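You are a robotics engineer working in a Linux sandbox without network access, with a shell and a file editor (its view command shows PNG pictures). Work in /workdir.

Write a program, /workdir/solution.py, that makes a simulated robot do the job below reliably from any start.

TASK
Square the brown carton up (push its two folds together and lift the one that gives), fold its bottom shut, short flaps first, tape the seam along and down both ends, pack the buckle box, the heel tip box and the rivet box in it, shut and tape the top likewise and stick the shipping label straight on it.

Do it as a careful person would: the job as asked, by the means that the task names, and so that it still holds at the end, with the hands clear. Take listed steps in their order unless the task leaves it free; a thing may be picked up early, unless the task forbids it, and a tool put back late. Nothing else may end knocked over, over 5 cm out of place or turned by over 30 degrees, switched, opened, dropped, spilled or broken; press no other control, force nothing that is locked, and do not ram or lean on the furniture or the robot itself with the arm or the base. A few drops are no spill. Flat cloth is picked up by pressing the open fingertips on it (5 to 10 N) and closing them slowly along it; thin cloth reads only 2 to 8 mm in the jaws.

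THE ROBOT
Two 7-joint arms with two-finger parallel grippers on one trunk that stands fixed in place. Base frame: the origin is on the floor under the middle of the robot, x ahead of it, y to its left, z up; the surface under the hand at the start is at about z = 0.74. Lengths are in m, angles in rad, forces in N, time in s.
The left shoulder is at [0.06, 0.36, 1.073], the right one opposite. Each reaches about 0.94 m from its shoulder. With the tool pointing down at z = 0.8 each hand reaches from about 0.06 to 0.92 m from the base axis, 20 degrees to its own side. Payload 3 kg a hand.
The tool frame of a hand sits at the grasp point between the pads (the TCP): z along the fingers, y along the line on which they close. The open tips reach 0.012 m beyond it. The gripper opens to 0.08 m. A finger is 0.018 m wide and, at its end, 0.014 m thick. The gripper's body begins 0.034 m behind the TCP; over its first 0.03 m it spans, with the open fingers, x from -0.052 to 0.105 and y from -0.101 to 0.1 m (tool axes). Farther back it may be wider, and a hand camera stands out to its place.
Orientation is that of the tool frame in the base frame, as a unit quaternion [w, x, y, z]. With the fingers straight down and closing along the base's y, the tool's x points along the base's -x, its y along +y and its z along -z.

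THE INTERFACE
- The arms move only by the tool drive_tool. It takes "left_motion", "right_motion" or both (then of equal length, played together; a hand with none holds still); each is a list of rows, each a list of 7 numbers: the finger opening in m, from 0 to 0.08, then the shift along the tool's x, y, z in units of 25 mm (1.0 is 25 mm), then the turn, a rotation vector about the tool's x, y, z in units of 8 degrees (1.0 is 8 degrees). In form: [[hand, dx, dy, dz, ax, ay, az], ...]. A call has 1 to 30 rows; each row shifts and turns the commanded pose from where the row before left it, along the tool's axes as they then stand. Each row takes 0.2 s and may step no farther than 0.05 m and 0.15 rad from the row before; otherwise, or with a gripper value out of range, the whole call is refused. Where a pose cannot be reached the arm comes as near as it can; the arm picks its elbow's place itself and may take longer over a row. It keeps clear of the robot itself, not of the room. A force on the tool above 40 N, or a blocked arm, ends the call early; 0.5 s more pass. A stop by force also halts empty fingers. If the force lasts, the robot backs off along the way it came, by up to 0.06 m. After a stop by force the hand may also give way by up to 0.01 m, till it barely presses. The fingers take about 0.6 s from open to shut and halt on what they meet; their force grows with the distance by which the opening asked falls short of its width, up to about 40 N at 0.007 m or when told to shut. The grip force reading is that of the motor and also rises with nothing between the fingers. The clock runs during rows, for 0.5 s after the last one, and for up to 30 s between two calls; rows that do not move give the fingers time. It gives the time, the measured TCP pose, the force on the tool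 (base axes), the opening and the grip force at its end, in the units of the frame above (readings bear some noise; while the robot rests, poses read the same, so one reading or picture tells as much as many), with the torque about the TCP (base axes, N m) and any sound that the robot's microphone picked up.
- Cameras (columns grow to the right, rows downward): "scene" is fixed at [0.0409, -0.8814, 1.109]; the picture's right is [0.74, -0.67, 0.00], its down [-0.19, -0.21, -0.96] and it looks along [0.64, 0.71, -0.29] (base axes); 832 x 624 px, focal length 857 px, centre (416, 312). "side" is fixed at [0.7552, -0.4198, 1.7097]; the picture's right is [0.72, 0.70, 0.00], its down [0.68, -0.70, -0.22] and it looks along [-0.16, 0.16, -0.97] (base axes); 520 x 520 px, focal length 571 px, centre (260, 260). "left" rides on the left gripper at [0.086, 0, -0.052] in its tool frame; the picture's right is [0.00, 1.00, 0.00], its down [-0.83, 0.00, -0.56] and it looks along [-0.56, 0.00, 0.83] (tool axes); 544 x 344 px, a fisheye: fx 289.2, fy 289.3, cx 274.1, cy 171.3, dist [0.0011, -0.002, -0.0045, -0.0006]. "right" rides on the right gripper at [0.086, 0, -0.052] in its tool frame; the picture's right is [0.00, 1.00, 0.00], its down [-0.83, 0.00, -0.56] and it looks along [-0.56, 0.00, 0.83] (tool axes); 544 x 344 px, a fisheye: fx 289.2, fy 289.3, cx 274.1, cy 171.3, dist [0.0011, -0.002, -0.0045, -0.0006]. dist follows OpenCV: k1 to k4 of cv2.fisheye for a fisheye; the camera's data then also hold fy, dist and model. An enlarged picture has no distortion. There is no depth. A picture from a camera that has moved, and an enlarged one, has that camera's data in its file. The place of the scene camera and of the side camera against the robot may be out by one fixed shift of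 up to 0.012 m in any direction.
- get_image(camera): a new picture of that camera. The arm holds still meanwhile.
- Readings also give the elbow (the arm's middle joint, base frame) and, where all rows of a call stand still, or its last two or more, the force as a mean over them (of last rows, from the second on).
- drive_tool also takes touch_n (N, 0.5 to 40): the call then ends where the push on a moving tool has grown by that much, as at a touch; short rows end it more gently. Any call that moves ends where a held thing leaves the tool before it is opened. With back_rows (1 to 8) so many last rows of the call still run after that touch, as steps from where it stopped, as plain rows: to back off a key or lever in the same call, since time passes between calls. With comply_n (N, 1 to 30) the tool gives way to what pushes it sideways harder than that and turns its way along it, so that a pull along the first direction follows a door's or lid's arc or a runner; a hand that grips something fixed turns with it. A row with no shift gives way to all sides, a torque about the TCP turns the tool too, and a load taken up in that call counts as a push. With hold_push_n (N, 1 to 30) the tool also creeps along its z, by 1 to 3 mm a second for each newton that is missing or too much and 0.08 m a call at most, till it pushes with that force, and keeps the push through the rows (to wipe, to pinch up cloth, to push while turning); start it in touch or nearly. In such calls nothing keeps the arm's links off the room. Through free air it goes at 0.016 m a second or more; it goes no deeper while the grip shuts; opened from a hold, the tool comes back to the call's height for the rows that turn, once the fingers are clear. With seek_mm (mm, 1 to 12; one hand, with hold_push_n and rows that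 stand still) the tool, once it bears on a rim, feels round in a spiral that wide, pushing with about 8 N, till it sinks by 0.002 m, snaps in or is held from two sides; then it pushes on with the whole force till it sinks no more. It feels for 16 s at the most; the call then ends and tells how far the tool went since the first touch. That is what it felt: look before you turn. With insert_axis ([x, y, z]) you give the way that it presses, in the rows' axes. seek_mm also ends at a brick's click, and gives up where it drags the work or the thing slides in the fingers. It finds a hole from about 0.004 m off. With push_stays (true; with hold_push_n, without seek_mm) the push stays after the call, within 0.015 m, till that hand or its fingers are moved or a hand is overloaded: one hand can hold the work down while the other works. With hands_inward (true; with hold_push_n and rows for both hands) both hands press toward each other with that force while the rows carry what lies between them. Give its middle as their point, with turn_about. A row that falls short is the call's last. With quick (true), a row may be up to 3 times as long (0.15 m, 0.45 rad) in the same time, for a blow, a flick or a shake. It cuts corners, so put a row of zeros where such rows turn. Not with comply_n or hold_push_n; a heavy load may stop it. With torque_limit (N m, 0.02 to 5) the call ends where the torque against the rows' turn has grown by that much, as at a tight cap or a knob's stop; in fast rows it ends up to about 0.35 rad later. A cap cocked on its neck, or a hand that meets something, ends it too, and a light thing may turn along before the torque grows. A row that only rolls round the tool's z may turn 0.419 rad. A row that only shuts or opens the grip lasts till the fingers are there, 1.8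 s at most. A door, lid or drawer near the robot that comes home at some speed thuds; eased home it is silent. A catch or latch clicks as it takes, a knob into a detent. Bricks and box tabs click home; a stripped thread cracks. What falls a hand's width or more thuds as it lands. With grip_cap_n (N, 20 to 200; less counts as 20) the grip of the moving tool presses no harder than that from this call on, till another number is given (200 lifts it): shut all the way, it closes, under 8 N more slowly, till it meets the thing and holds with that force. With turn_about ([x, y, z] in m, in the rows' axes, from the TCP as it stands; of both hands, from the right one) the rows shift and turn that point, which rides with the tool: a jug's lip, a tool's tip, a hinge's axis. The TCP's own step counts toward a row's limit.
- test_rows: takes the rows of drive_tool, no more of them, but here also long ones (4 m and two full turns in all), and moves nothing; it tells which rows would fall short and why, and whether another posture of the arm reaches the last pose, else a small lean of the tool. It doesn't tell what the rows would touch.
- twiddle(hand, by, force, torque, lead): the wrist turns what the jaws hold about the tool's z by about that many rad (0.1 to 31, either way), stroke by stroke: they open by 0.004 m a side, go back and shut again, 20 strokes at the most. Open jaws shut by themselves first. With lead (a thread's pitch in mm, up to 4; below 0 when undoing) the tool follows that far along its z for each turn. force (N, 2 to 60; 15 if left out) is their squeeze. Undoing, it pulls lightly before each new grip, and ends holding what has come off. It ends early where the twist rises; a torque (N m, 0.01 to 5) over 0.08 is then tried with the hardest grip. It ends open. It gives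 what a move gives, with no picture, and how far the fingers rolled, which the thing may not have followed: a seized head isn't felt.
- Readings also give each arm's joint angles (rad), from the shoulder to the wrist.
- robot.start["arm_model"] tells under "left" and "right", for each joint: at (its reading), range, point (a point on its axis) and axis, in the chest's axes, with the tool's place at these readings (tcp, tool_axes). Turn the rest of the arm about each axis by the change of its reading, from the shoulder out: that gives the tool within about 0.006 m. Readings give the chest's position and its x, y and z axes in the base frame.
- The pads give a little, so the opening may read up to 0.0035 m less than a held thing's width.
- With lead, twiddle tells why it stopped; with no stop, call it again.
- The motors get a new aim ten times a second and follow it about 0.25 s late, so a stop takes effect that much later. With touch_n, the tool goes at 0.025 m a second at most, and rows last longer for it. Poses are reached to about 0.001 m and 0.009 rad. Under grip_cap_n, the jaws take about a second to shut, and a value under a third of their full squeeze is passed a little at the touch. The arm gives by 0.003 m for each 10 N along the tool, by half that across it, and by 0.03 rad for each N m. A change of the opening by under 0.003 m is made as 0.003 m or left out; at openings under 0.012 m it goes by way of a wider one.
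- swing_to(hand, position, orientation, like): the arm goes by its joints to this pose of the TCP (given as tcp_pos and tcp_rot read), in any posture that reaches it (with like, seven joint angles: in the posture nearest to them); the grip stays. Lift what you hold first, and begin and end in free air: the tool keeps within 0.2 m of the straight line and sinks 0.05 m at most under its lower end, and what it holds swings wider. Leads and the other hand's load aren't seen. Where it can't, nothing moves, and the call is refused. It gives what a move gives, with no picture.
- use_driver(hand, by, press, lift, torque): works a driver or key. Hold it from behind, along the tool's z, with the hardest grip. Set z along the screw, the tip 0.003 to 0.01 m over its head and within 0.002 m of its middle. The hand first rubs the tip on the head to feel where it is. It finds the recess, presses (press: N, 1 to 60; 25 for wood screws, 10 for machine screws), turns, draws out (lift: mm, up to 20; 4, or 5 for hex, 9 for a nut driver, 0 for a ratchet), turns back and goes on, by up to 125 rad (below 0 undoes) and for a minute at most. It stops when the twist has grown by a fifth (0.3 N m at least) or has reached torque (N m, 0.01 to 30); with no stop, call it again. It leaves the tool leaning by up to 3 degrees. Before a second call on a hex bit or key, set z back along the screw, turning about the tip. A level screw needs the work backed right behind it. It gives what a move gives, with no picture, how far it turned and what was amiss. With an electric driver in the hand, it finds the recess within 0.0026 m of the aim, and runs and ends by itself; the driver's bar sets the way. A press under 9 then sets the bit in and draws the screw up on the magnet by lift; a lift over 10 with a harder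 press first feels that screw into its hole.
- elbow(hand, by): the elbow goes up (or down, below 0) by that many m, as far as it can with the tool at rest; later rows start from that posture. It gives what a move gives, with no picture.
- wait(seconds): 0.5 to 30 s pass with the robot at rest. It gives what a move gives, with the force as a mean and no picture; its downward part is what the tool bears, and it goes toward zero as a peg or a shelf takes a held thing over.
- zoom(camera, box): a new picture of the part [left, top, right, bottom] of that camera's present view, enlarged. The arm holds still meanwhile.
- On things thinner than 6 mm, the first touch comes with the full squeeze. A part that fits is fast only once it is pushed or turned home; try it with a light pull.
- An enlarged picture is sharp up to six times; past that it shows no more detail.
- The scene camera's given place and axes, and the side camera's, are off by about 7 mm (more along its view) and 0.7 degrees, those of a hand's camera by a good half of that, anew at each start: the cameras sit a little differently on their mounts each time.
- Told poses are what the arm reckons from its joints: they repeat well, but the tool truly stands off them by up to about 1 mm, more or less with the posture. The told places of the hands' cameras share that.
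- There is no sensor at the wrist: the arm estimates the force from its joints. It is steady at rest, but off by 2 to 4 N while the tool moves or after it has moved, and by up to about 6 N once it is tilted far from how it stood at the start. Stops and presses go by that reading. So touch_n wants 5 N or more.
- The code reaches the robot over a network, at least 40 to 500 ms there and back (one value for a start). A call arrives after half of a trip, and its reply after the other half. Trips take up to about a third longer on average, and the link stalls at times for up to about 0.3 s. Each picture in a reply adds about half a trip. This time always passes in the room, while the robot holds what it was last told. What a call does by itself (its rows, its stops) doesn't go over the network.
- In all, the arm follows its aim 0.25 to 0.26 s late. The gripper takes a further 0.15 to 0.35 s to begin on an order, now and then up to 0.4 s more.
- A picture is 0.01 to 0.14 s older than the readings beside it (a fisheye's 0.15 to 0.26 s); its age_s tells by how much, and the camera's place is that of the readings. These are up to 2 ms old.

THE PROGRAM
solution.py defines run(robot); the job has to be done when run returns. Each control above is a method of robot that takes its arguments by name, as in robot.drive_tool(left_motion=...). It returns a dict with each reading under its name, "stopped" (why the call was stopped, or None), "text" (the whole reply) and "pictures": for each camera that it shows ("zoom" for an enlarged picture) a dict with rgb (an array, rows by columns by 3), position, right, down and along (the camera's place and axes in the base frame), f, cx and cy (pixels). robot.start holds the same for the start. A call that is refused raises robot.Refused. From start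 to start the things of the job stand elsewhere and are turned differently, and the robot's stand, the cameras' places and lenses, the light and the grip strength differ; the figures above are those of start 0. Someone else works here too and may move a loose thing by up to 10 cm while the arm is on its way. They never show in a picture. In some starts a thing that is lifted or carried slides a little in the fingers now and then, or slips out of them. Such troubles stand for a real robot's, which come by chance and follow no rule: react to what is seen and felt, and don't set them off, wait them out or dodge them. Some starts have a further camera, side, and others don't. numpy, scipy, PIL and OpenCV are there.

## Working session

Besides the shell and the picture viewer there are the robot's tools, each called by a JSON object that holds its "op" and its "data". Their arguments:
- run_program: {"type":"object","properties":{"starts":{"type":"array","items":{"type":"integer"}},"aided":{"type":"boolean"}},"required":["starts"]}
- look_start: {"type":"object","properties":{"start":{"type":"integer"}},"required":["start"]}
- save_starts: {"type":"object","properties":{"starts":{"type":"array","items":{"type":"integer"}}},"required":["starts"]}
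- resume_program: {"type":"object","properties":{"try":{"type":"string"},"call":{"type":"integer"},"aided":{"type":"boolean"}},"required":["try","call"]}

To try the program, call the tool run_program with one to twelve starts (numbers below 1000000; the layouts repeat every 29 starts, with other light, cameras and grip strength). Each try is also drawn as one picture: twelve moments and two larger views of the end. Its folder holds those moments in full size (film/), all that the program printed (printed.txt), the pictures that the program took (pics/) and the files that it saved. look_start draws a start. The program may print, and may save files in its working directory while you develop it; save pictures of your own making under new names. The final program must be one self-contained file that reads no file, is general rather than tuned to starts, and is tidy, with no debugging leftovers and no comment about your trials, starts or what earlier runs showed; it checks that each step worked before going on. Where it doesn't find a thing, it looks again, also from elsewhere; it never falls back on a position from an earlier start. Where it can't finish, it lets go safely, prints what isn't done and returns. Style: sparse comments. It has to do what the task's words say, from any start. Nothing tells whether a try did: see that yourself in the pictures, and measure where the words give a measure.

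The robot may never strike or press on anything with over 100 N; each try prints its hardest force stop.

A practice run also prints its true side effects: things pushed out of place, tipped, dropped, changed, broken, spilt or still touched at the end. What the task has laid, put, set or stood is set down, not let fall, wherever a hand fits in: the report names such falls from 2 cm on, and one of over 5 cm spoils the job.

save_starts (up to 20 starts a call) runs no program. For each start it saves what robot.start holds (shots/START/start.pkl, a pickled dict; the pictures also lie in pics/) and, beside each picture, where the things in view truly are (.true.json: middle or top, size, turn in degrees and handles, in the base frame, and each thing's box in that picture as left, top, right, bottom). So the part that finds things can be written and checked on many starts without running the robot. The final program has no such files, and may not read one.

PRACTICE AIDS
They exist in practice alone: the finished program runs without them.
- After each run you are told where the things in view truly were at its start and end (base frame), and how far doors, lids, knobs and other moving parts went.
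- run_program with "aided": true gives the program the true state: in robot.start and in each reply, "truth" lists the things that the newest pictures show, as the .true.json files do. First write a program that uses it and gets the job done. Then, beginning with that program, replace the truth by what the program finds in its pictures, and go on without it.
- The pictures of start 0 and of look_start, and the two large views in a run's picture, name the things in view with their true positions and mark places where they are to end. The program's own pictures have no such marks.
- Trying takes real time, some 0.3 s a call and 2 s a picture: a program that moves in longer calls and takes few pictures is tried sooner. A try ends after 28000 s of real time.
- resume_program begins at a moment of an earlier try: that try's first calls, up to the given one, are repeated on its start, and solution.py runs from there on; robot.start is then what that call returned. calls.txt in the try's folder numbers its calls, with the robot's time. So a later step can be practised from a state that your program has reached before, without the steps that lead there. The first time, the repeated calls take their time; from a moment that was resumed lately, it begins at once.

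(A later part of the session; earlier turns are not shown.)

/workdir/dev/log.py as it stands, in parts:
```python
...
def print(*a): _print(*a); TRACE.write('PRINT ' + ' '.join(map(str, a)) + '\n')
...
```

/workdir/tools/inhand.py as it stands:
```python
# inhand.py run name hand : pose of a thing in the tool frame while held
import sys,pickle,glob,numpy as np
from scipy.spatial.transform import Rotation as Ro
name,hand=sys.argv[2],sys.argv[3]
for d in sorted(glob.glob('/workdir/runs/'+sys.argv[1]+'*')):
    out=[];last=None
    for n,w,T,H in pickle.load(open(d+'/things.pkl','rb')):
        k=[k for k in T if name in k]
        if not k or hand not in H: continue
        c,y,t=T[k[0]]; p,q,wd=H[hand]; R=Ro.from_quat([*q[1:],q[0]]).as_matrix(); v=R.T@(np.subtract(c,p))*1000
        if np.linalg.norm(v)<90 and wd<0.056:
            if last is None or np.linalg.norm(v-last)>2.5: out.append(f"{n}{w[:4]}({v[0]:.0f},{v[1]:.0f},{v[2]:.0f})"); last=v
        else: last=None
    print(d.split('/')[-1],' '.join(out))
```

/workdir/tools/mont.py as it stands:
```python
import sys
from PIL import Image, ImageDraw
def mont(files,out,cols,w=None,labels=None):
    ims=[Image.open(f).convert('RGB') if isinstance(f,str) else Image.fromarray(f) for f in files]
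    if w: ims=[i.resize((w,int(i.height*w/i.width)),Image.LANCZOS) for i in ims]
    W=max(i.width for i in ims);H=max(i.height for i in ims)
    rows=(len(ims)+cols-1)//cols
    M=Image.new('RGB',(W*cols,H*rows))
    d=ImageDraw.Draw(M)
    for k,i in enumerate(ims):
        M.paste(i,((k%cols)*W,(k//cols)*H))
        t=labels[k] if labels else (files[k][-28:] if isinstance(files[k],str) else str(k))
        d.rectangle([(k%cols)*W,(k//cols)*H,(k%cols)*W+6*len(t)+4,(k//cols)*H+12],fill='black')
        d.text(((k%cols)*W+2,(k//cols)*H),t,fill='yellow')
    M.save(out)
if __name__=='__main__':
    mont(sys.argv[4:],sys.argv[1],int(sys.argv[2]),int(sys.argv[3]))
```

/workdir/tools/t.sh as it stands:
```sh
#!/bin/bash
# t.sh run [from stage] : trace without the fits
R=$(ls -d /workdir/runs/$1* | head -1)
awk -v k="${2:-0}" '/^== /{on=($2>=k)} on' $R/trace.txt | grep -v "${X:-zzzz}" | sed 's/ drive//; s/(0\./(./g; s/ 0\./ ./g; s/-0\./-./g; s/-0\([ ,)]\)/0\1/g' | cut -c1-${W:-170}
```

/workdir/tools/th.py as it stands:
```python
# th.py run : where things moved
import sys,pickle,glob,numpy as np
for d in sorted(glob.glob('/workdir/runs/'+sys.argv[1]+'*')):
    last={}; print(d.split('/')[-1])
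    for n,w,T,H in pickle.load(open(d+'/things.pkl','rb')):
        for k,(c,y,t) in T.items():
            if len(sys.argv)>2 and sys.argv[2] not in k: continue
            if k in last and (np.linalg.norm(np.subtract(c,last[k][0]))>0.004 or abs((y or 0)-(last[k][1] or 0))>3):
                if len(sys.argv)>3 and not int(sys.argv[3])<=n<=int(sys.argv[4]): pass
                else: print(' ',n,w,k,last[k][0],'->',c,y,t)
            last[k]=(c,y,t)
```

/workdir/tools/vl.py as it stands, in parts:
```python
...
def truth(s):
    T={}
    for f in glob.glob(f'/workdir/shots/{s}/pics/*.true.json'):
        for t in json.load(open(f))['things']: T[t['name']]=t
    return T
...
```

```bash
cd /workdir && X='rise:\|pick:' W=190 tools/t.sh 057_start16 4; python3 tools/inhand.py 057_start24 'tape gun' right | tail -40; python3 tools/inhand.py 057_start4 'tape gun' right | tail -50
```

```text
== 4 tape_shut after call 109
110 216s find_carton:1110 L(.523 -.039 1.119) F(1 -1 0) w79.9 R(.522 -.303 1.119) F(1 -1 0) w79.9 C(.569 -.248 .864) y0 t90 w89 B:87,87,46,38 T:0,0,1,1
   fit fit_carton (.5707 -.1717) (.2 89.2 46.2 84.8 38.1 77.3) m0.92
113 220s hold_shut:1208 L(.511 -.171 1.080) F(-1 0 0) w79.9 R(.470 -.501 1.082) F(1 0 0) w79.9 C(.569 -.248 .864) y0 t90 w89 B:87,87,46,38 T:0,,1,1
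114 224s hold_shut:1209 L(.511 -.171 .927) F(1 -1 10) w33.7 C(.571 -.254 .864) y0 t90 w90 B:90,90,89,89 T:0,0,1,1
115 225s bear:215 L(.511 -.171 .926) F(1 -1 11) w33.7 C(.571 -.254 .864) y0 t90 w90 B:90,90,90,90 T:0,0,1,1
116 227s find:782 L(.511 -.171 .926) F(1 0 11) w33.7 R(.478 -.521 1.003) F(1 -1 0) w79.9 C(.571 -.253 .864) y0 t90 w90 B:90,90,90,90 T:0,0,1,1
   fit find (.5550 -.5345) (-3.9) m0.75
   fit pick (.5564 -.5348) (-4.0) m0.94
126 246s tape_seam:1238 L(.511 -.171 .926) F(1 0 12) w34.0 R(.742 -.171 1.053) F(-2 0 -5) w22.1 T-.16 C(.571 -.253 .864) y0 t90 w90 B:90,90,90,90 T:0,,0,1
127 248s roll_onto_wall:1224 L(.511 -.171 .926) F(0 -1 11) w34.0 R(.726 -.172 1.052) F(4 1 -4) w22.1 T-1.19 C(.571 -.253 .864) y0 t90 w90 B:90,90,90,90 T:0,,0,1 SOUND heard: rip
128 252s tape_seam:1242 L(.511 -.171 .926) F(1 -1 12) w34.0 R(.718 -.171 1.106) F(-2 0 3) w22.1 T0.05 C(.571 -.253 .864) y0 t90 w90 B:90,90,90,90 T:0,,0,1 SOUND heard: rip, rip
129 254s tape_seam:1247 L(.511 -.171 .926) F(1 -1 11) w34.0 R(.685 -.171 1.101) F(-1 0 7) w22.1 T0.35 C(.571 -.253 .864) y0 t90 w90 B:90,90,90,90 T:0,,0,1 SOUND heard: rip, rip
130 256s tape_seam:1248 L(.510 .029 1.002) F(-1 -2 0) w34.3 R(.685 -.171 1.101) F(-2 -1 8) w22.1 T0.44 C(.571 -.253 .864) y0 t90 w90 B:90,90,90,90 T:0,,,1
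131 263s tape_seam:1249 R(.536 -.171 1.112) F(-2 0 7) w22.1 T-.52 C(.571 -.253 .864) y0 t90 w90 B:90,90,90,90 T:0,,,1 SOUND heard: rip, rip, rip
132 269s tape_seam:1249 R(.395 -.172 1.082) F(-2 -1 7) w21.8 T-1.17 C(.571 -.253 .864) y0 t90 w90 B:90,90,90,90 T:0,,,1 SOUND heard: rip, rip, rip, rip
133 271s tape_seam:1249 R(.365 -.172 1.069) F(-2 -1 6) w21.8 T-1.07 C(.571 -.253 .864) y0 t90 w90 B:90,90,90,90 T:0,,,1
134 276s tape_seam:1251 L(.625 -.121 .928) F(-2 0 2) w50.3 R(.365 -.172 1.069) F(-3 0 5) w21.8 T-1.11 C(.571 -.253 .864) y0 t90 w90 B:90,90,90,90 T:,0,0,1
135 276s bear:215 L(.625 -.121 .928) F(-4 0 7) w50.3 R(.365 -.172 1.069) F(-3 0 4) w21.8 T-1.12 C(.571 -.253 .864) y0 t90 w90 B:90,90,90,90 T:,0,0,1
136 277s bear:215 L(.625 -.121 .928) F(-5 0 10) w50.3 C(.571 -.253 .864) y0 t90 w90 B:90,90,90,90 T:,0,1,1
137 278s bear:215 L(.625 -.121 .928) F(-5 0 12) w50.3 C(.571 -.254 .864) y0 t90 w90 B:90,90,90,90 T:,0,1,1
138 281s tape_seam:1253 L(.625 -.121 .928) F(-5 0 12) w50.3 R(.332 -.172 1.054) F(-2 0 -5) w22.1 T0.09 C(.571 -.254 .864) y0 t90 w90 B:90,90,90,90 T:,0,1,1 SOUND heard: rip
139 282s roll_onto_wall:1224 L(.626 -.121 .928) F(-4 -1 12) w50.3 R(.338 -.172 1.058) F(-5 -1 -5) w22.1 T0.49 C(.571 -.254 .864) y0 t90 w90 B:90,90,90,90 T:,0,1,1 SOUND heard: rip
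140 283s roll_onto_wall:1224 L(.627 -.121 .928) F(-1 -1 11) w50.3 R(.341 -.172 1.058) F(-8 0 -4) w22.1 T0.75 C(.573 -.254 .864) y1 t90 w90 B:90,90,90,90 T:,0,1,1
141 284s roll_onto_wall:1224 L(.627 -.121 .928) F(-1 -1 11) w50.3 R(.342 -.172 1.058) F(-8 0 -4) w22.1 T0.73 C(.573 -.254 .864) y1 t90 w90 B:90,90,90,90 T:,0,1,1
142 284s roll_onto_wall:1224 L(.627 -.121 .928) F(0 -1 10) w50.3 R(.344 -.171 1.057) F(-7 0 -5) w22.1 T0.75 C(.574 -.254 .864) y1 t90 w90 B:90,90,90,90 T:,0,1,1
143 285s roll_onto_wall:1224 L(.627 -.121 .928) F(0 -1 10) w50.3 R(.345 -.172 1.057) F(-9 0 -4) w22.1 T0.82 C(.574 -.254 .864) y1 t90 w90 B:90,90,90,90 T:,0,1,1
144 292s tape_seam:1257 L(.628 -.119 .928) F(3 0 10) w50.0 R(.397 -.171 1.044) F(-17 0 7) w22.1 T1.12 C(.576 -.252 .864) y1 t90 w90 B:90,90,90,90 T:,0,0,2 SOUND heard: rip, snap
145 293s tape_seam:1257 L(.628 -.119 .928) F(4 0 10) w50.0 R(.400 -.170 1.046) F(-17 1 8) w22.4 T1.16 C(.576 -.252 .864) y1 t90 w90 B:90,90,90,90 T:,0,0,2
146 296s tape_seam:1259 L(.628 -.120 .928) F(1 0 11) w50.0 R(.376 -.322 1.057) F(-2 1 -3) w22.1 T-.02 C(.575 -.253 .864) y1 t90 w90 B:90,90,90,90 T:,0,0,2
147 298s tape_seam:1261 L(.625 -.001 1.031) F(0 0 -1) w50.3 C(.574 -.253 .864) y1 t90 w90 B:90,90,90,90 T:,0,,2
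148 300s tape_seam:1262 R(.463 -.421 1.124) F(-1 0 -4) w22.1 T0.01 C(.574 -.253 .864) y1 t90 w90 B:90,90,90,90 T:,0,,2
149 305s put_gun:816 R(.503 -.469 .792) F(0 -1 -4) w22.1 T0.25 C(.574 -.253 .864) y1 t90 w90 B:90,90,90,90 T:0,,0,2
150 306s put_gun:817 R(.503 -.469 .772) F(0 -1 -2) w22.1 T-.14 C(.574 -.253 .864) y1 t90 w90 B:90,90,90,90 T:0,,0,2
151 308s put_gun:818 R(.503 -.469 .772) F(1 -1 0) w59.8 T0.01 C(.574 -.253 .864) y1 t90 w90 B:90,90,90,90 T:0,,0,2
154 314s find_carton:1110 L(.522 -.040 1.119) F(0 -1 0) w79.9 R(.522 -.304 1.119) F(1 -1 0) w79.9 C(.574 -.253 .864) y1 t90 w90 B:90,90,90,90 T:0,,0,2
   fit fit_carton (.5736 -.1761) (1.1 89.6 81.5 88.2 83.5 82.8) m0.87
157 317s is_taped:1274 L(.391 -.065 1.129) F(0 -1 -2) w79.9 R(.758 -.302 1.144) F(-1 0 0) w79.9 C(.574 -.253 .864) y1 t90 w90 B:90,90,90,90 T:0,0,,2
   is_taped -> True
== 5 turn_over after call 159
160 319s find_carton:1110 L(.525 -.044 1.119) F(-1 0 0) w79.9 R(.524 -.309 1.119) F(0 -1 0) w79.9 C(.574 -.253 .864) y1 t90 w90 B:90,90,90,90 T:0,,0,2
   fit fit_carton (.5733 -.1761) (1.0 89.6 82.5 85.4 83.5 70.8) m0.92
163 327s tip_onto_end:1066 L(.507 -.086 .886) F(-3 4 -2) w40.1 R(.509 -.269 .886) F(-2 -5 0) w40.1 C(.574 -.253 .864) y1 t90 w90 B:90,90,90,90 T:0,0,0,2
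164 328s bear:215 L(.507 -.086 .886) F(-5 7 -1) w40.1 R(.509 -.269 .886) F(-2 -8 0) w40.1 C(.575 -.253 .864) y1 t90 w90 B:90,90,90,90 T:0,0,0,1
165 328s bear:215 L(.507 -.086 .886) F(-3 7 -1) w40.1 R(.509 -.269 .886) F(-1 -9 1) w40.1 C(.574 -.253 .864) y1 t90 w90 B:90,90,90,90 T:0,0,0,1
166 335s tip_onto_end:1070 L(.543 -.077 .916) F(-3 1 -4) w40.1 R(.545 -.262 .916) F(-2 0 0) w40.1 C(.522 -.246 .848) y90 t90 w90 B:90,90,90,90 T:0,0,0,1
167 339s tip_onto_end:1070 L(.542 -.018 1.037) F(-4 -1 -3) w40.1 R(.547 -.321 1.037) F(-3 0 0) w40.1 C(.522 -.246 .848) y90 t90 w90 B:90,90,90,90 T:0,,0,1
168 344s posture:1046 L(.468 -.014 1.127) F(2 0 0) w79.9 R(.467 -.327 1.127) F(1 0 0) w79.9 C(.522 -.246 .848) y90 t90 w90 B:90,90,90,90 T:0,,0,1
   fit posture (.4968 -.1164) (-11.2 99.8 99.0 92.2 102.5 91.6) m0.24
   fit posture (.5221 -.1690) (.9) m0.87
   fit posture (.4713 -.1508) (90.7 76.2 -3.8 -2.5 -.3 -8.0) m0.36
   posture -> on_end
171 350s upend:1008 L(.386 -.020 1.089) F(-3 0 -1) w40.1 R(.469 -.569 1.083) F(0 0 -2) w79.9 C(.522 -.246 .848) y90 t90 w90 B:90,,90,90 T:0,0,0,1
172 354s upend:1009 L(.426 -.170 .958) F(-3 -1 -1) w40.1 C(.522 -.246 .848) y90 t90 w90 B:90,90,90,90 T:0,0,0,1
173 356s upend:1010 L(.426 -.169 .959) F(-3 -1 -1) w3.4 C(.518 -.246 .850) y173 t90 w90 B:90,90,90,90 T:2,0,0,1
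174 357s upend:1010 L(.426 -.169 .959) F(-3 -1 -1) w3.4 C(.518 -.246 .850) y173 t90 w90 B:90,90,90,90 T:2,0,0,1
175 363s upend:1013 L(.525 -.062 .902) F(1 -1 -2) w3.4 C(.603 -.165 .799) y-90 t90 w90 B:90,90,90,90 T:-4,0,0,1
176 364s upend:1017 L(.525 -.063 .888) F(1 0 0) w3.4 C(.602 -.169 .792) y-90 t90 w90 B:90,90,90,90 T:0,0,0,1
177 366s upend:1018 L(.525 -.063 .888) F(1 0 0) w30.3 C(.602 -.169 .790) y-90 t90 w90 B:90,90,90,90 T:0,0,0,1
179 371s posture:1046 L(.468 -.013 1.127) F(1 -1 0) w79.9 R(.467 -.327 1.127) F(0 -1 0) w79.9 C(.602 -.169 .790) y-90 t90 w90 B:90,90,,90 T:0,0,0,1
   fit posture (.4989 -.1408) (-.5 90.7 87.8 85.8 85.9 90.0) m0.43
   fit posture (.5707 -.1974) (.4) m0.30
   fit posture (.5255 -.1686) (89.9 90.4 .7 .5 2.5 .4) m0.90
   posture -> upright
== 6 pack after call 181
182 373s find_carton:1110 L(.477 -.036 1.046) F(0 0 0) w79.9 R(.476 -.302 1.047) F(0 0 -1) w79.9 C(.602 -.169 .790) y-90 t90 w90 B:90,90,, T:0,0,0,1
   fit fit_carton (.5257 -.1686) (89.9 90.1 1.2 .4 .2 .9) m0.87
185 376s put_in:1327 R(.469 -.568 1.083) F(0 0 -1) w79.9 C(.602 -.169 .790) y-90 t90 w90 B:90,,90,90 T:0,0,0,1
186 379s find:782 L(.448 .201 1.005) F(2 -1 1) w79.9 C(.602 -.169 .790) y-90 t90 w90 B:90,,, T:0,0,0,1
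   fit find (.5948 .2600) (140.8) m0.47
188 381s find:782 L(.459 .263 1.048) F(2 -2 0) w79.9 C(.602 -.169 .790) y-90 t90 w90 B:,,, T:0,0,,
   fit find (.5849 .2475) (141.5) m1.00
   fit pick (.5849 .2470) (141.1) m1.00
197 392s put_in:1330 L(.586 .248 .994) F(0 0 -1) w51.3 C(.602 -.169 .790) y-90 t90 w90 B:90,,, T:0,0,0,
198 396s put_in:1333 L(.525 -.168 .989) F(2 -2 -3) w51.3 C(.602 -.169 .790) y-90 t90 w90 B:90,,90,90 T:0,0,0,1
   fit fit_carton (.5266 -.1675) (89.9 90.3 .0 -.3 1.7 .2) m0.85
200 398s put_in:1338 L(.526 -.167 .889) F(1 -2 -2) w51.3 C(.602 -.169 .790) y-90 t90 w90 B:90,,90,90 T:0,0,0,1
201 400s put_in:1339 L(.525 -.167 .889) F(1 -2 0) w59.2 C(.603 -.169 .790) y-90 t90 w90 B:90,,90,90 T:0,0,0,1 SOUND heard: thud
202 401s put_in:1340 L(.525 -.168 .989) F(-1 -1 -1) w59.2 C(.603 -.169 .790) y-90 t90 w90 B:90,,90,90 T:0,0,0,1
203 405s find_carton:1110 L(.478 -.036 1.046) F(0 -1 1) w79.9 R(.476 -.301 1.047) F(0 0 -1) w79.9 C(.603 -.169 .790) y-90 t90 w90 B:90,90,,90 T:0,0,0,1
   fit fit_carton (.5265 -.1691) (89.9 90.2 1.1 .1 2.0 1.1) m0.89
206 407s contents:1345 L(.470 .162 1.083) F(-1 -1 0) w79.9 C(.603 -.169 .790) y-90 t90 w90 B:,90,,90 T:0,0,0,1
207 410s contents:1346 R(.550 -.170 1.005) F(0 0 0) w79.9 C(.603 -.169 .790) y-90 t90 w90 B:90,90,90, T:0,0,0,1
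   contents -> ['buckle box']
209 413s put_in:1327 R(.469 -.569 1.083) F(0 -2 -2) w79.9 C(.603 -.169 .790) y-90 t90 w90 B:90,,, T:0,0,0,1
210 415s find:782 L(.448 .201 1.004) F(1 -2 0) w79.9 C(.603 -.169 .790) y-90 t90 w90 B:90,,, T:0,0,0,1
   fit find (.5295 .1791) (141.4) m0.85
   fit pick (.5293 .1784) (141.2) m0.99
219 427s put_in:1330 L(.529 .180 .993) F(2 -2 -1) w47.3 C(.603 -.169 .790) y-90 t90 w90 B:90,,, T:0,0,0,1
220 430s put_in:1333 L(.526 -.113 .988) F(0 0 0) w47.3 C(.603 -.169 .790) y-90 t90 w90 B:90,,90,90 T:0,0,0,1
   fit fit_carton (.5278 -.1678) (90.0 90.7 1.3 -.6 1.5 .5) m0.92
222 432s put_in:1338 L(.526 -.112 .889) F(0 0 -1) w47.3 C(.603 -.169 .790) y-90 t90 w90 B:90,90,90,90 T:0,0,0,1
223 434s put_in:1339 L(.526 -.112 .889) F(0 -1 1) w55.1 C(.603 -.169 .790) y-90 t90 w90 B:90,90,90,90 T:-3,0,0,1 SOUND heard: thud
224 435s put_in:1340 L(.526 -.111 .989) F(1 -1 -1) w55.1 C(.603 -.169 .790) y-90 t90 w90 B:90,,90,90 T:-1,0,0,1
225 438s find_carton:1110 L(.478 -.036 1.046) F(0 -2 -1) w79.9 R(.477 -.302 1.047) F(1 0 -1) w79.9 C(.603 -.169 .790) y-90 t90 w90 B:90,90,, T:-1,0,0,1
   fit fit_carton (.5265 -.1690) (89.9 90.3 1.0 -.6 .9 1.0) m0.86
228 440s contents:1345 L(.470 .162 1.084) F(1 0 0) w79.9 C(.603 -.169 .790) y-90 t90 w90 B:,90,90,90 T:-1,0,0,1
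229 443s contents:1346 R(.548 -.170 1.004) F(0 0 -1) w79.9 C(.603 -.169 .790) y-90 t90 w90 B:90,90,90, T:-1,0,0,1
   contents -> ['buckle box', 'heel tip box']
231 446s put_in:1327 R(.469 -.569 1.083) F(0 0 -1) w79.9 C(.603 -.169 .790) y-90 t90 w90 B:90,,, T:-1,0,0,1
232 448s find:782 L(.447 .201 1.004) F(1 -2 0) w79.9 C(.603 -.169 .790) y-90 t90 w90 B:90,,, T:-1,0,0,1
   fit find (.4769 .1133) (141.1) m1.00
   fit pick (.4764 .1128) (141.1) m1.00
241 460s put_in:1330 L(.477 .115 .993) F(0 -1 -3) w44.5 C(.603 -.169 .790) y-90 t90 w90 B:90,,, T:-1,0,0,1
242 463s put_in:1333 L(.525 -.225 .988) F(1 -2 -1) w44.5 C(.603 -.169 .790) y-90 t90 w90 B:,90,90,90 T:-1,0,0,1
   fit fit_carton (.5269 -.1680) (89.9 90.2 .0 -2.3 1.2 -.0) m0.86
244 466s put_in:1338 L(.525 -.224 .889) F(0 -1 -2) w44.5 C(.603 -.169 .790) y-90 t90 w90 B:90,90,90,90 T:-1,0,0,1
245 467s put_in:1339 L(.525 -.224 .889) F(0 0 -1) w52.4 C(.603 -.169 .790) y-90 t90 w90 B:90,90,90,90 T:-1,-1,0,1 SOUND heard: thud
246 468s put_in:1340 L(.526 -.224 .989) F(0 1 0) w52.4 C(.603 -.169 .790) y-90 t90 w90 B:,90,90,90 T:-1,-1,0,1
247 472s find_carton:1110 L(.478 -.036 1.046) F(0 0 -1) w79.9 R(.477 -.301 1.047) F(0 -1 0) w79.9 C(.603 -.169 .790) y-90 t90 w90 B:90,90,, T:-1,-1,0,1
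   fit fit_carton (.5268 -.1690) (90.0 90.3 1.1 -.6 1.2 -.4) m0.85
250 474s contents:1345 L(.470 .162 1.083) F(2 -3 0) w79.9 C(.603 -.169 .790) y-90 t90 w90 B:,90,,90 T:-1,-1,0,1
251 477s contents:1346 R(.549 -.169 1.005) F(0 0 -2) w79.9 C(.603 -.169 .790) y-90 t90 w90 B:90,90,90, T:-1,-1,0,1
   contents -> ['buckle box', 'heel tip box']
253 480s put_in:1327 R(.468 -.570 1.084) F(-1 0 -1) w79.9 C(.603 -.169 .790) y-90 t90 w90 B:90,,, T:-1,-1,0,1
254 481s find:782 L(.448 .200 1.004) F(3 -1 0) w79.9 C(.603 -.169 .790) y-90 t90 w90 B:90,,, T:-1,-1,0,1
   fit find (.6410 .2791) (120.0) m0.11
256 483s find:782 L(.460 .263 1.048) F(1 -1 1) w79.9 C(.603 -.169 .790) y-90 t90 w90 B:,,, T:-1,-1,,
   fit find (.7454 .1278) (179.3) m0.55
258 486s find:782 L(.436 .139 1.048) F(0 -2 0) w79.9 C(.603 -.169 .790) y-90 t90 w90 B:90,,, T:-1,-1,0,1
   fit find (.7442 .1762) (89.1) m0.73
   fit pick (.7409 .1616) (89.8) m0.17
263 495s find:782 L(.671 .186 1.004) F(1 -1 -1) w79.9 C(.603 -.169 .790) y-90 t90 w90 B:90,,, T:-1,-1,0,1
   fit find (.6918 .1579) (89.4) m0.68
   fit pick (.6983 .1346) (89.5) m0.52
268 503s find:782 L(.618 .170 1.004) F(0 0 -1) w79.9 C(.603 -.169 .790) y-90 t90 w90 B:90,,, T:-1,-1,0,1
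   fit find (.7554 .1600) (89.0) m0.66
   fit pick (.7496 .1600) (89.8) m0.15
273 510s find:782 L(.682 .170 1.004) F(1 -2 1) w79.9 C(.603 -.169 .790) y-90 t90 w90 B:90,,, T:-1,-1,0,1
   fit find (.6883 .1614) (89.2) m0.68
   fit pick (.6924 .1564) (88.9) m0.21
278 518s find:782 L(.615 .172 1.003) F(1 0 -1) w79.9 C(.603 -.169 .790) y-90 t90 w90 B:90,,, T:-1,-1,0,1
   fit find (.7563 .1599) (89.0) m0.66
   fit pick (.7495 .1599) (89.7) m0.15
283 525s find:782 L(.683 .169 1.003) F(1 0 0) w79.9 C(.603 -.169 .790) y-90 t90 w90 B:90,,, T:-1,-1,0,1
   fit find (.6881 .1612) (89.2) m0.68
   fit pick (.6976 .1643) (94.1) m0.23
288 533s find:782 L(.616 .173 1.003) F(2 -1 0) w79.9 C(.603 -.169 .790) y-90 t90 w90 B:90,,, T:-1,-1,0,1
   fit find (.7557 .1601) (89.2) m0.66
PRINT Trying again: the rivet box could not be gripped
290 534s let_go:849 L(.616 .173 1.003) F(1 -1 0) w79.9 R(.468 -.569 1.083) F(0 0 -2) w79.9 C(.603 -.169 .790) y-90 t90 w90 B:90,,, T:-1,-1,0,1
292 537s find_carton:1110 L(.478 -.036 1.046) F(0 0 -1) w79.9 R(.477 -.301 1.046) F(0 0 -1) w79.9 C(.603 -.169 .790) y-90 t90 w90 B:90,90,,90 T:-1,-1,0,1
   fit fit_carton (.5266 -.1689) (90.0 90.2 1.1 -.5 1.6 -.3) m0.85
295 540s contents:1345 L(.471 .161 1.083) F(1 -2 0) w79.9 C(.603 -.169 .790) y-90 t90 w90 B:,90,,90 T:-1,-1,0,1
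296 542s contents:1346 R(.549 -.169 1.005) F(0 -1 -1) w79.9 C(.603 -.169 .790) y-90 t90 w90 B:90,90,90, T:-1,-1,0,1
   contents -> ['buckle box', 'heel tip box']
298 546s put_in:1327 R(.469 -.568 1.083) F(0 0 -1) w79.9 C(.603 -.169 .790) y-90 t90 w90 B:90,,, T:-1,-1,0,1
299 548s find:782 L(.448 .200 1.003) F(1 -1 0) w79.9 C(.603 -.169 .790) y-90 t90 w90 B:90,,, T:-1,-1,0,1
   fit find (.6462 .2772) (140.6) m0.22
301 550s find:782 L(.459 .263 1.047) F(1 -1 -1) w79.9 C(.603 -.169 .790) y-90 t90 w90 B:,,, T:-1,-1,,1
   fit find (.7466 .1274) (-.5) m0.50
303 553s find:782 L(.437 .138 1.047) F(0 -1 0) w79.9 C(.603 -.169 .790) y-90 t90 w90 B:90,,, T:-1,-1,0,1
   fit find (.7445 .1768) (89.3) m0.65
   fit pick (.7366 .1838) (91.7) m0.09
308 562s find:782 L(.671 .186 1.003) F(0 -1 0) w79.9 C(.603 -.169 .790) y-90 t90 w90 B:90,,, T:-1,-1,0,1
   fit find (.6917 .1576) (89.5) m0.71
   fit pick (.6981 .1346) (89.4) m0.52
313 569s find:782 L(.618 .169 1.002) F(0 0 0) w79.9 C(.603 -.169 .790) y-90 t90 w90 B:90,,, T:-1,-1,0,1
   fit find (.7560 .1600) (89.1) m0.66
   fit pick (.7496 .1601) (89.7) m0.15
318 577s find:782 L(.683 .170 1.002) F(0 0 0) w79.9 C(.603 -.169 .790) y-90 t90 w90 B:90,,, T:-1,-1,0,1
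   fit find (.7444 .1604) (88.9) m0.75
   fit pick (.7357 .1674) (91.6) m0.18
323 584s find:782 L(.671 .171 1.003) F(1 -2 -1) w79.9 C(.603 -.169 .790) y-90 t90 w90 B:90,,, T:-1,-1,0,1
   fit find (.6916 .1601) (89.3) m0.70
   fit pick (.6990 .1625) (88.3) m0.20
328 592s find:782 L(.619 .171 1.002) F(2 -1 0) w79.9 C(.603 -.169 .790) y-90 t90 w90 B:90,,, T:-1,-1,0,1
   fit find (.7554 .1603) (89.1) m0.66
   fit pick (.7496 .1603) (89.7) m0.15
333 599s find:782 L(.682 .170 1.002) F(1 0 0) w79.9 C(.603 -.169 .790) y-90 t90 w90 B:90,,, T:-1,-1,0,1
   fit find (.6885 .1610) (89.1) m0.76
PRINT Trying again: the rivet box could not be gripped
335 601s let_go:849 L(.682 .170 1.002) F(1 0 0) w79.9 R(.468 -.569 1.083) F(-1 0 0) w79.9 C(.603 -.169 .790) y-90 t90 w90 B:90,,, T:-1,-1,0,1
337 604s find_carton:1110 L(.478 -.037 1.044) F(0 -1 0) w79.9 R(.477 -.300 1.046) F(0 -2 -1) w79.9 C(.603 -.169 .790) y-90 t90 w90 B:90,90,,90 T:-1,-1,0,1
   fit fit_carton (.5270 -.1689) (90.0 90.3 1.2 -1.0 1.2 -.6) m0.84
340 608s contents:1345 L(.470 .159 1.081) F(0 -2 -2) w79.9 C(.603 -.169 .790) y-90 t90 w90 B:,90,,90 T:-1,-1,0,1
341 610s contents:1346 R(.550 -.169 1.005) F(0 0 -1) w79.9 C(.603 -.169 .790) y-90 t90 w90 B:90,90,90, T:-1,-1,0,1
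   contents -> ['buckle box', 'heel tip box']
343 613s put_in:1327 R(.468 -.568 1.083) F(1 1 -1) w79.9 C(.603 -.169 .790) y-90 t90 w90 B:90,,, T:-1,-1,0,1
344 616s find:782 L(.448 .199 1.003) F(-1 -2 1) w79.9 C(.603 -.169 .790) y-90 t90 w90 B:90,,, T:-1,-1,0,1
   fit find (.6885 .1567) (86.9) m0.23
346 618s find:782 L(.459 .261 1.048) F(0 -3 0) w79.9 C(.603 -.169 .790) y-90 t90 w90 B:,,, T:-1,-1,,
   fit find (.7463 .1264) (-.6) m0.50
348 621s find:782 L(.436 .138 1.047) F(1 -2 1) w79.9 C(.603 -.169 .790) y-90 t90 w90 B:90,,, T:-1,-1,0,1
   fit find (.7443 .1767) (89.2) m0.67
   fit pick (.7532 .1763) (87.7) m0.09
353 629s find:782 L(.670 .185 1.003) F(0 -2 -1) w79.9 C(.603 -.169 .790) y-90 t90 w90 B:90,,, T:-1,-1,0,1
   fit find (.6921 .1583) (89.5) m0.66
   fit pick (.6987 .1632) (89.1) m0.18
358 637s find:782 L(.619 .169 1.002) F(1 -2 0) w79.9 C(.603 -.169 .790) y-90 t90 w90 B:90,,, T:-1,-1,0,1
   fit find (.7559 .1604) (89.1) m0.66
   fit pick (.7494 .1604) (89.8) m0.13
363 644s find:782 L(.682 .170 1.002) F(1 0 0) w79.9 C(.603 -.169 .790) y-90 t90 w90 B:90,,, T:-1,-1,0,1
   fit find (.6886 .1609) (89.2) m0.71
   fit pick (.6929 .1758) (87.3) m0.19
368 652s find:782 L(.616 .171 1.002) F(1 -2 0) w79.9 C(.603 -.169 .790) y-90 t90 w90 B:90,,, T:-1,-1,0,1
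   fit find (.7436 .1601) (89.0) m0.66
   fit pick (.7406 .1666) (91.1) m0.18
373 660s find:782 L(.670 .169 1.002) F(2 -1 1) w79.9 C(.603 -.169 .790) y-90 t90 w90 B:90,,, T:-1,-1,0,1
   fit find (.6923 .1608) (89.5) m0.68
   fit pick (.6966 .1643) (93.9) m0.20
378 667s find:782 L(.619 .171 1.002) F(1 -1 -1) w79.9 C(.603 -.169 .790) y-90 t90 w90 B:90,,, T:-1,-1,0,1
   fit find (.7557 .1601) (89.2) m0.69
PRINT Trying again: the rivet box could not be gripped
380 668s let_go:849 L(.619 .171 1.002) F(1 -1 -1) w79.9 R(.468 -.569 1.083) F(0 0 -1) w79.9 C(.603 -.169 .790) y-90 t90 w90 B:90,,, T:-1,-1,0,1
382 672s find_carton:1110 L(.478 -.037 1.044) F(-1 0 -1) w79.9 R(.477 -.300 1.046) F(0 0 -2) w79.9 C(.603 -.169 .790) y-90 t90 w90 B:90,90,,90 T:-1,-1,0,1
   fit fit_carton (.5269 -.1691) (90.1 90.1 1.2 -.7 .4 -.5) m0.87
385 674s contents:1345 L(.470 .161 1.081) F(1 -1 -1) w79.9 C(.603 -.169 .790) y-90 t90 w90 B:,90,,90 T:-1,-1,0,1
386 676s contents:1346 R(.549 -.169 1.005) F(0 0 -2) w79.9 C(.603 -.169 .790) y-90 t90 w90 B:90,90,90, T:-1,-1,0,1
   contents -> ['buckle box', 'heel tip box']
PRINT FAILED 6 pack: Trouble('the rivet box could not be packed') at pack:1358
== end after call 387
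057_start24 126pick(-42,17,2) 128pick(-41,17,8) 129rise(-38,17,16) 136roll(-37,20,17) 141rise(-40,17,17) 143put_(-44,18,8) 144put_(-45,18,4) 159pick(-42,17,2) 162rise(-39,17,16) 184roll(-41,15,17) 190put_(-44,17,8) 191put_(-44,17,4) 206pick(-43,17,2) 209rise(-40,17,18)
057_start4 16pick(-43,18,-0) 127pick(-42,19,2) 139tape(-44,17,3) 154roll(-44,14,2) 160put_(-44,18,3) 177pick(-43,18,3) 181tape(-43,17,7) 196roll(-45,15,7) 200roll(-46,13,6) 205put_(-45,19,7) 206put_(-45,18,4) 223pick(-44,18,3) 226rise(-41,18,19) 234roll(-41,21,20) 236let_(-43,17,19) 239put_(-46,18,8) 240put_(-47,19,5)
```

```bash
cd /workdir
cat tools/vl.py; python3 tools/th.py 057_start21 'brown carton' 0 60 | cut -c1-200 | head -20; X='rise:\|fit ' W=150 tools/t.sh 057_start21 1 | grep -n -B8 -A3 'folds were' | head -24
```

```text
# exec this: final-style sources + helpers for offline vision tests
import glob,json,pickle,sys,os,time
from PIL import Image
for f in sorted(glob.glob('/workdir/src/[a-c]_*.py')): exec(open(f).read())
np.set_printoptions(precision=4, suppress=True, linewidth=200)
sys.path.insert(0,'/workdir/tools')
from mont import mont
def loadpic(f):
    f=f.replace('.png','').replace('.json',''); c=json.load(open(f+'.json'))
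    c['rgb']=np.array(Image.open(f+'.png').convert('RGB')); return c
def truth(s):
    T={}
    for f in glob.glob(f'/workdir/shots/{s}/pics/*.true.json'):
        for t in json.load(open(f))['things']: T[t['name']]=t
    return T
def loadlog(d):
    L=pickle.load(open(d+'/log.pkl','rb'))
    for e in L: e['cam']['rgb']=np.array(Image.open(d+'/'+e['file']).convert('RGB'))
    return L
def draw(v,items,tint=None):
    im=v.rgb.copy() if tint is None else np.repeat(tint(v)[...,None]*255,3,2)
    im[~v.seen]*=0.5; im=im.clip(0,255).astype(np.uint8).copy()
    for solids,col in items:
        e,s,n=v.outline(solids,3)
        for u in s:
            if 0<u[0]<FRAME[0] and 0<u[1]<FRAME[1]: im[int(u[1]),int(u[0])]=col
    return im
def flat_truth(T):
    c=T['brown carton']; return vec(*(np.array(c['centre'])+heading(c['yaw'])*0.075)[:2],c['yaw'])
057_start21
  12 drag_flat:900 brown carton [0.63, -0.336, 0.742] -> [0.558, -0.323, 0.742] -85.0 0
  34 open_tube:952 brown carton [0.559, -0.321, 0.742] -> [0.56, -0.335, 0.742] -88.0 0
  42 drag_flat:900 brown carton [0.561, -0.336, 0.742] -> [0.56, -0.321, 0.742] -89.0 0
  48 open_tube:952 brown carton [0.56, -0.321, 0.742] -> [0.562, -0.329, 0.742] -90.0 0
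  49 open_tube:958 brown carton [0.562, -0.329, 0.742] -> [0.561, -0.422, 0.746] -90.0 3
  52 overfold:973 brown carton [0.561, -0.422, 0.747] -> [0.561, -0.421, 0.742] -90.0 0
  53 overfold:975 brown carton [0.561, -0.421, 0.742] -> [0.56, -0.425, 0.742] -90.0 0
  55 overfold:977 brown carton [0.56, -0.425, 0.742] -> [0.559, -0.418, 0.742] -90.0 0
9-19 36s drag_flat:900 R(.561 -.395 .780) F(-1 0 0) w80.0 C(.559 -.321 .742) y-88 t0 w2 B:0,,0,0 T:0,0,0,0
10-21 41s find_tube:859 L(.479 -.279 1.047) F(0 -1 -1) w80.0 R(.479 -.511 1.047) F(-2 0 0) w80.0 C(.559 -.321 .742) y-88 t0 w2 B:0,0,0,0 T:0,0,,0
11-24 43s calibrate_eyes:923 L(.431 -.266 .993) F(0 -1 0) w80.0 R(.457 -.525 .987) F(0 0 0) w80.0 C(.559 -.321 .742) y-88 t0 w2 B:0,0,0,0 T:0,0,,0
12-27 47s calibrate_eyes:923 L(.694 -.112 1.018) F(0 0 0) w80.0 R(.611 -.509 .987) F(-1 0 1) w80.0 C(.559 -.321 .742) y-88 t0 w2 B:,0,,0 T:,0,0,0
13-30 50s calibrate_eyes:923 L(.518 -.274 .989) F(0 0 0) w80.0 R(.523 -.507 .987) F(-1 0 0) w80.0 C(.559 -.321 .742) y-88 t0 w2 B:0,0,0,0 T:0,0,,0
14-   calibrate calibrate_eyes (.5619 -.3969) (-88.3) m0.98 (-1.4 .6 2.8 4.1 1.6 4.4) (1.8 1.4 -1.7 1.4 -7.1 -5.4)
15-33 58s open_tube:944 L(.556 -.199 .754) F(0 0 1) w40.0 R(.569 -.597 .758) F(-1 1 1) w40.0 C(.559 -.321 .742) y-88 t0 w2 B:0,0,0, T:0,0,0,0
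16-34 64s open_tube:952 L(.556 -.221 .755) F(0 1 0) w40.0 R(.568 -.579 .805) F(-1 0 0) w40.0 C(.560 -.335 .742) y-88 t0 w2 B:0,0,,0 T:0,0,0,0
17:PRINT Trying again: the folds were missed
18-35 65s let_go:849 L(.556 -.221 .755) F(0 0 0) w60.0 R(.568 -.579 .805) F(-1 0 0) w60.0 C(.560 -.336 .742) y-88 t0 w2 B:0,0,0,0 T:0,0,,0
19-37 72s find_tube:859 L(.480 -.281 1.047) F(0 -1 1) w80.0 R(.480 -.513 1.048) F(0 0 0) w80.0 C(.560 -.336 .742) y-88 t0 w2 B:0,0,0,0 T:0,0,,0
20-40 76s drag_flat:898 L(.470 .079 1.080) F(-1 -1 1) w80.0 R(.563 -.411 .950) F(-1 0 0) w80.0 C(.560 -.336 .742) y-88 t0 w2 B:0,,0,0 T:0,0,0,0
```

```bash
cd /workdir && for r in 057_start21 057_start4 057_start24 057_start13 057_start16; do echo $r; X='rise:\|fit ' W=135 tools/t.sh $r 1 | grep 'open_tube\|bear\|overfold' | sed 's/ B:.*//' | awk '/overfold/{if(o++>0)next} {print}' | head -$([ $r = 057_start21 ] && echo 14 || echo 3); done; grep -h -o '"name": "brown carton right wall".\{0,300\}' shots/21/pics/*scene.true.json | head -2; python3 - <<'E'
exec(open('/workdir/tools/vl.py').read())
print([ (s, truth(s)['brown carton right wall']['now'] if 'brown carton right wall' in truth(s) else None) for s in range(0,32)])
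E
```

```text
057_start21
33 58s open_tube:944 L(.556 -.199 .754) F(0 0 1) w40.0 R(.569 -.597 .758) F(-1 1 1) w40.0 C(.559 -.321 .742) y-88 t0 w2
34 64s open_tube:952 L(.556 -.221 .755) F(0 1 0) w40.0 R(.568 -.579 .805) F(-1 0 0) w40.0 C(.560 -.335 .742) y-88 t0 w2
47 95s open_tube:944 L(.561 -.200 .754) F(0 -1 0) w40.0 R(.564 -.596 .758) F(-1 -1 1) w40.0 C(.560 -.321 .742) y-89 t0 w2
48 100s open_tube:952 L(.563 -.214 .753) F(0 15 2) w40.0 R(.563 -.585 .807) F(-2 -13 4) w40.0 C(.562 -.329 .742) y-90 t0 w21
49 106s open_tube:958 L(.562 -.303 .756) F(0 6 -1) w39.7 R(.564 -.562 .901) F(-1 -4 9) w40.0 C(.561 -.422 .746) y-90 t3 w83
50 107s bear:215 L(.561 -.303 .756) F(0 5 -1) w39.7 R(.564 -.563 .901) F(-1 -4 14) w40.0 C(.561 -.422 .747) y-90 t3 w83
51 108s bear:215 L(.561 -.303 .756) F(0 5 -1) w39.7 R(.564 -.563 .901) F(-2 -4 16) w40.3 C(.561 -.422 .747) y-90 t3 w83
52 110s overfold:973 L(.560 -.204 .956) F(0 -1 -1) w40.0 R(.564 -.541 .903) F(0 -3 15) w40.3 C(.561 -.421 .742) y-90 t0 w89
127 282s bear:215 L(.499 -.262 .926) F(1 -1 10) w32.8 C(.559 -.343 .864) y1 t90 w90
128 283s bear:215 L(.499 -.262 .926) F(1 0 11) w32.8 C(.559 -.343 .864) y1 t90 w90
152 338s bear:215 L(.614 -.211 .928) F(-2 2 9) w49.9 R(.347 -.262 1.067) F(3 0 9) w22.3 T-1.01 C(.559 -.343 .864) y1 t90 w90
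153 339s bear:215 L(.614 -.211 .928) F(-3 2 11) w49.9 R(.347 -.262 1.067) F(3 0 9) w22.3 T-1.00 C(.559 -.343 .864) y1 t90 w90
179 382s bear:215 L(.505 -.270 .926) F(0 -1 9) w33.6 C(.566 -.345 .864) y1 t90 w90
180 383s bear:215 L(.505 -.270 .926) F(-3 1 11) w33.6 C(.566 -.345 .864) y1 t90 w90
057_start4
42 60s open_tube:944 L(.521 -.048 .754) F(-1 0 2) w39.9 R(.532 -.445 .758) F(-1 0 2) w39.9 C(.524 -.169 .742) y-88 t0 w2
43 66s open_tube:952 L(.524 -.062 .753) F(-1 17 2) w40.1 R(.532 -.434 .806) F(0 -13 2) w39.9 C(.525 -.177 .742) y-88 t0 w21
44 71s open_tube:958 L(.525 -.151 .755) F(-2 7 1) w39.9 R(.533 -.411 .902) F(-1 -3 11) w39.9 C(.527 -.270 .746) y-88 t3 w84
057_start24
40 79s open_tube:944 L(.558 -.064 .754) F(0 1 1) w39.9 R(.572 -.461 .759) F(0 1 2) w39.9 C(.561 -.187 .742) y-88 t0 w2
41 85s open_tube:952 L(.561 -.078 .753) F(0 16 1) w39.9 R(.572 -.450 .806) F(-1 -13 3) w39.9 C(.562 -.194 .742) y-88 t0 w21
42 91s open_tube:958 L(.563 -.166 .755) F(0 8 -1) w39.9 R(.572 -.428 .901) F(-2 -4 12) w40.3 C(.564 -.286 .747) y-88 t3 w83
057_start13
42 59s open_tube:944 L(.525 -.153 .754) F(0 1 -1) w40.2 R(.533 -.550 .758) F(0 -1 0) w40.2 C(.526 -.276 .742) y-89 t0 w2
43 64s open_tube:952 L(.527 -.168 .753) F(0 16 0) w40.2 R(.533 -.539 .806) F(0 -14 2) w40.2 C(.528 -.283 .742) y-89 t0 w21
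44 70s open_tube:958 L(.528 -.257 .756) F(-1 6 -2) w40.2 R(.533 -.517 .901) F(0 -5 9) w40.2 C(.528 -.375 .747) y-89 t3 w83
057_start16
42 58s open_tube:944 L(.527 .012 .755) F(1 0 0) w40.1 R(.540 -.386 .759) F(1 -1 0) w40.1 C(.531 -.111 .742) y-88 t0 w2
43 64s open_tube:952 L(.529 -.003 .753) F(-1 15 2) w40.1 R(.540 -.373 .806) F(0 -14 1) w40.1 C(.533 -.117 .742) y-88 t0 w21
44 70s open_tube:958 L(.531 -.091 .755) F(-2 7 -1) w40.1 R(.540 -.351 .901) F(0 -4 9) w40.1 C(.534 -.210 .747) y-88 t3 w83
"name": "brown carton right wall", "centre": [0.687, -0.507, 0.744], "moves": "turns", "axis": [-0.95, -0.32, 0.0], "pivot": [0.663, -0.436, 0.743], "now": 2.0, "shut_open": [90.0, 0.0], "box": [515, 479, 582, 513]}, {"name": "brown carton left top flap", "centre": [0.698, -0.281, 0.748], "handles": [[0.726, -0.272, 0.748]], "moves
[(0, 2.0), (1, None), (2, None), (3, None), (4, 2.0), (5, None), (6, None), (7, 2.0), (8, 2.0), (9, 2.0), (10, 2.0), (11, None), (12, 2.0), (13, None), (14, 2.0), (15, None), (16, None), (17, None), (18, 2.0), (19, 2.0), (20, 2.0), (21, 2.0), (22, 2.0), (23, None), (24, 2.0), (25, None), (26, 2.0), (27, 2.0), (28, 2.0), (29, None), (30, None), (31, None)]
```

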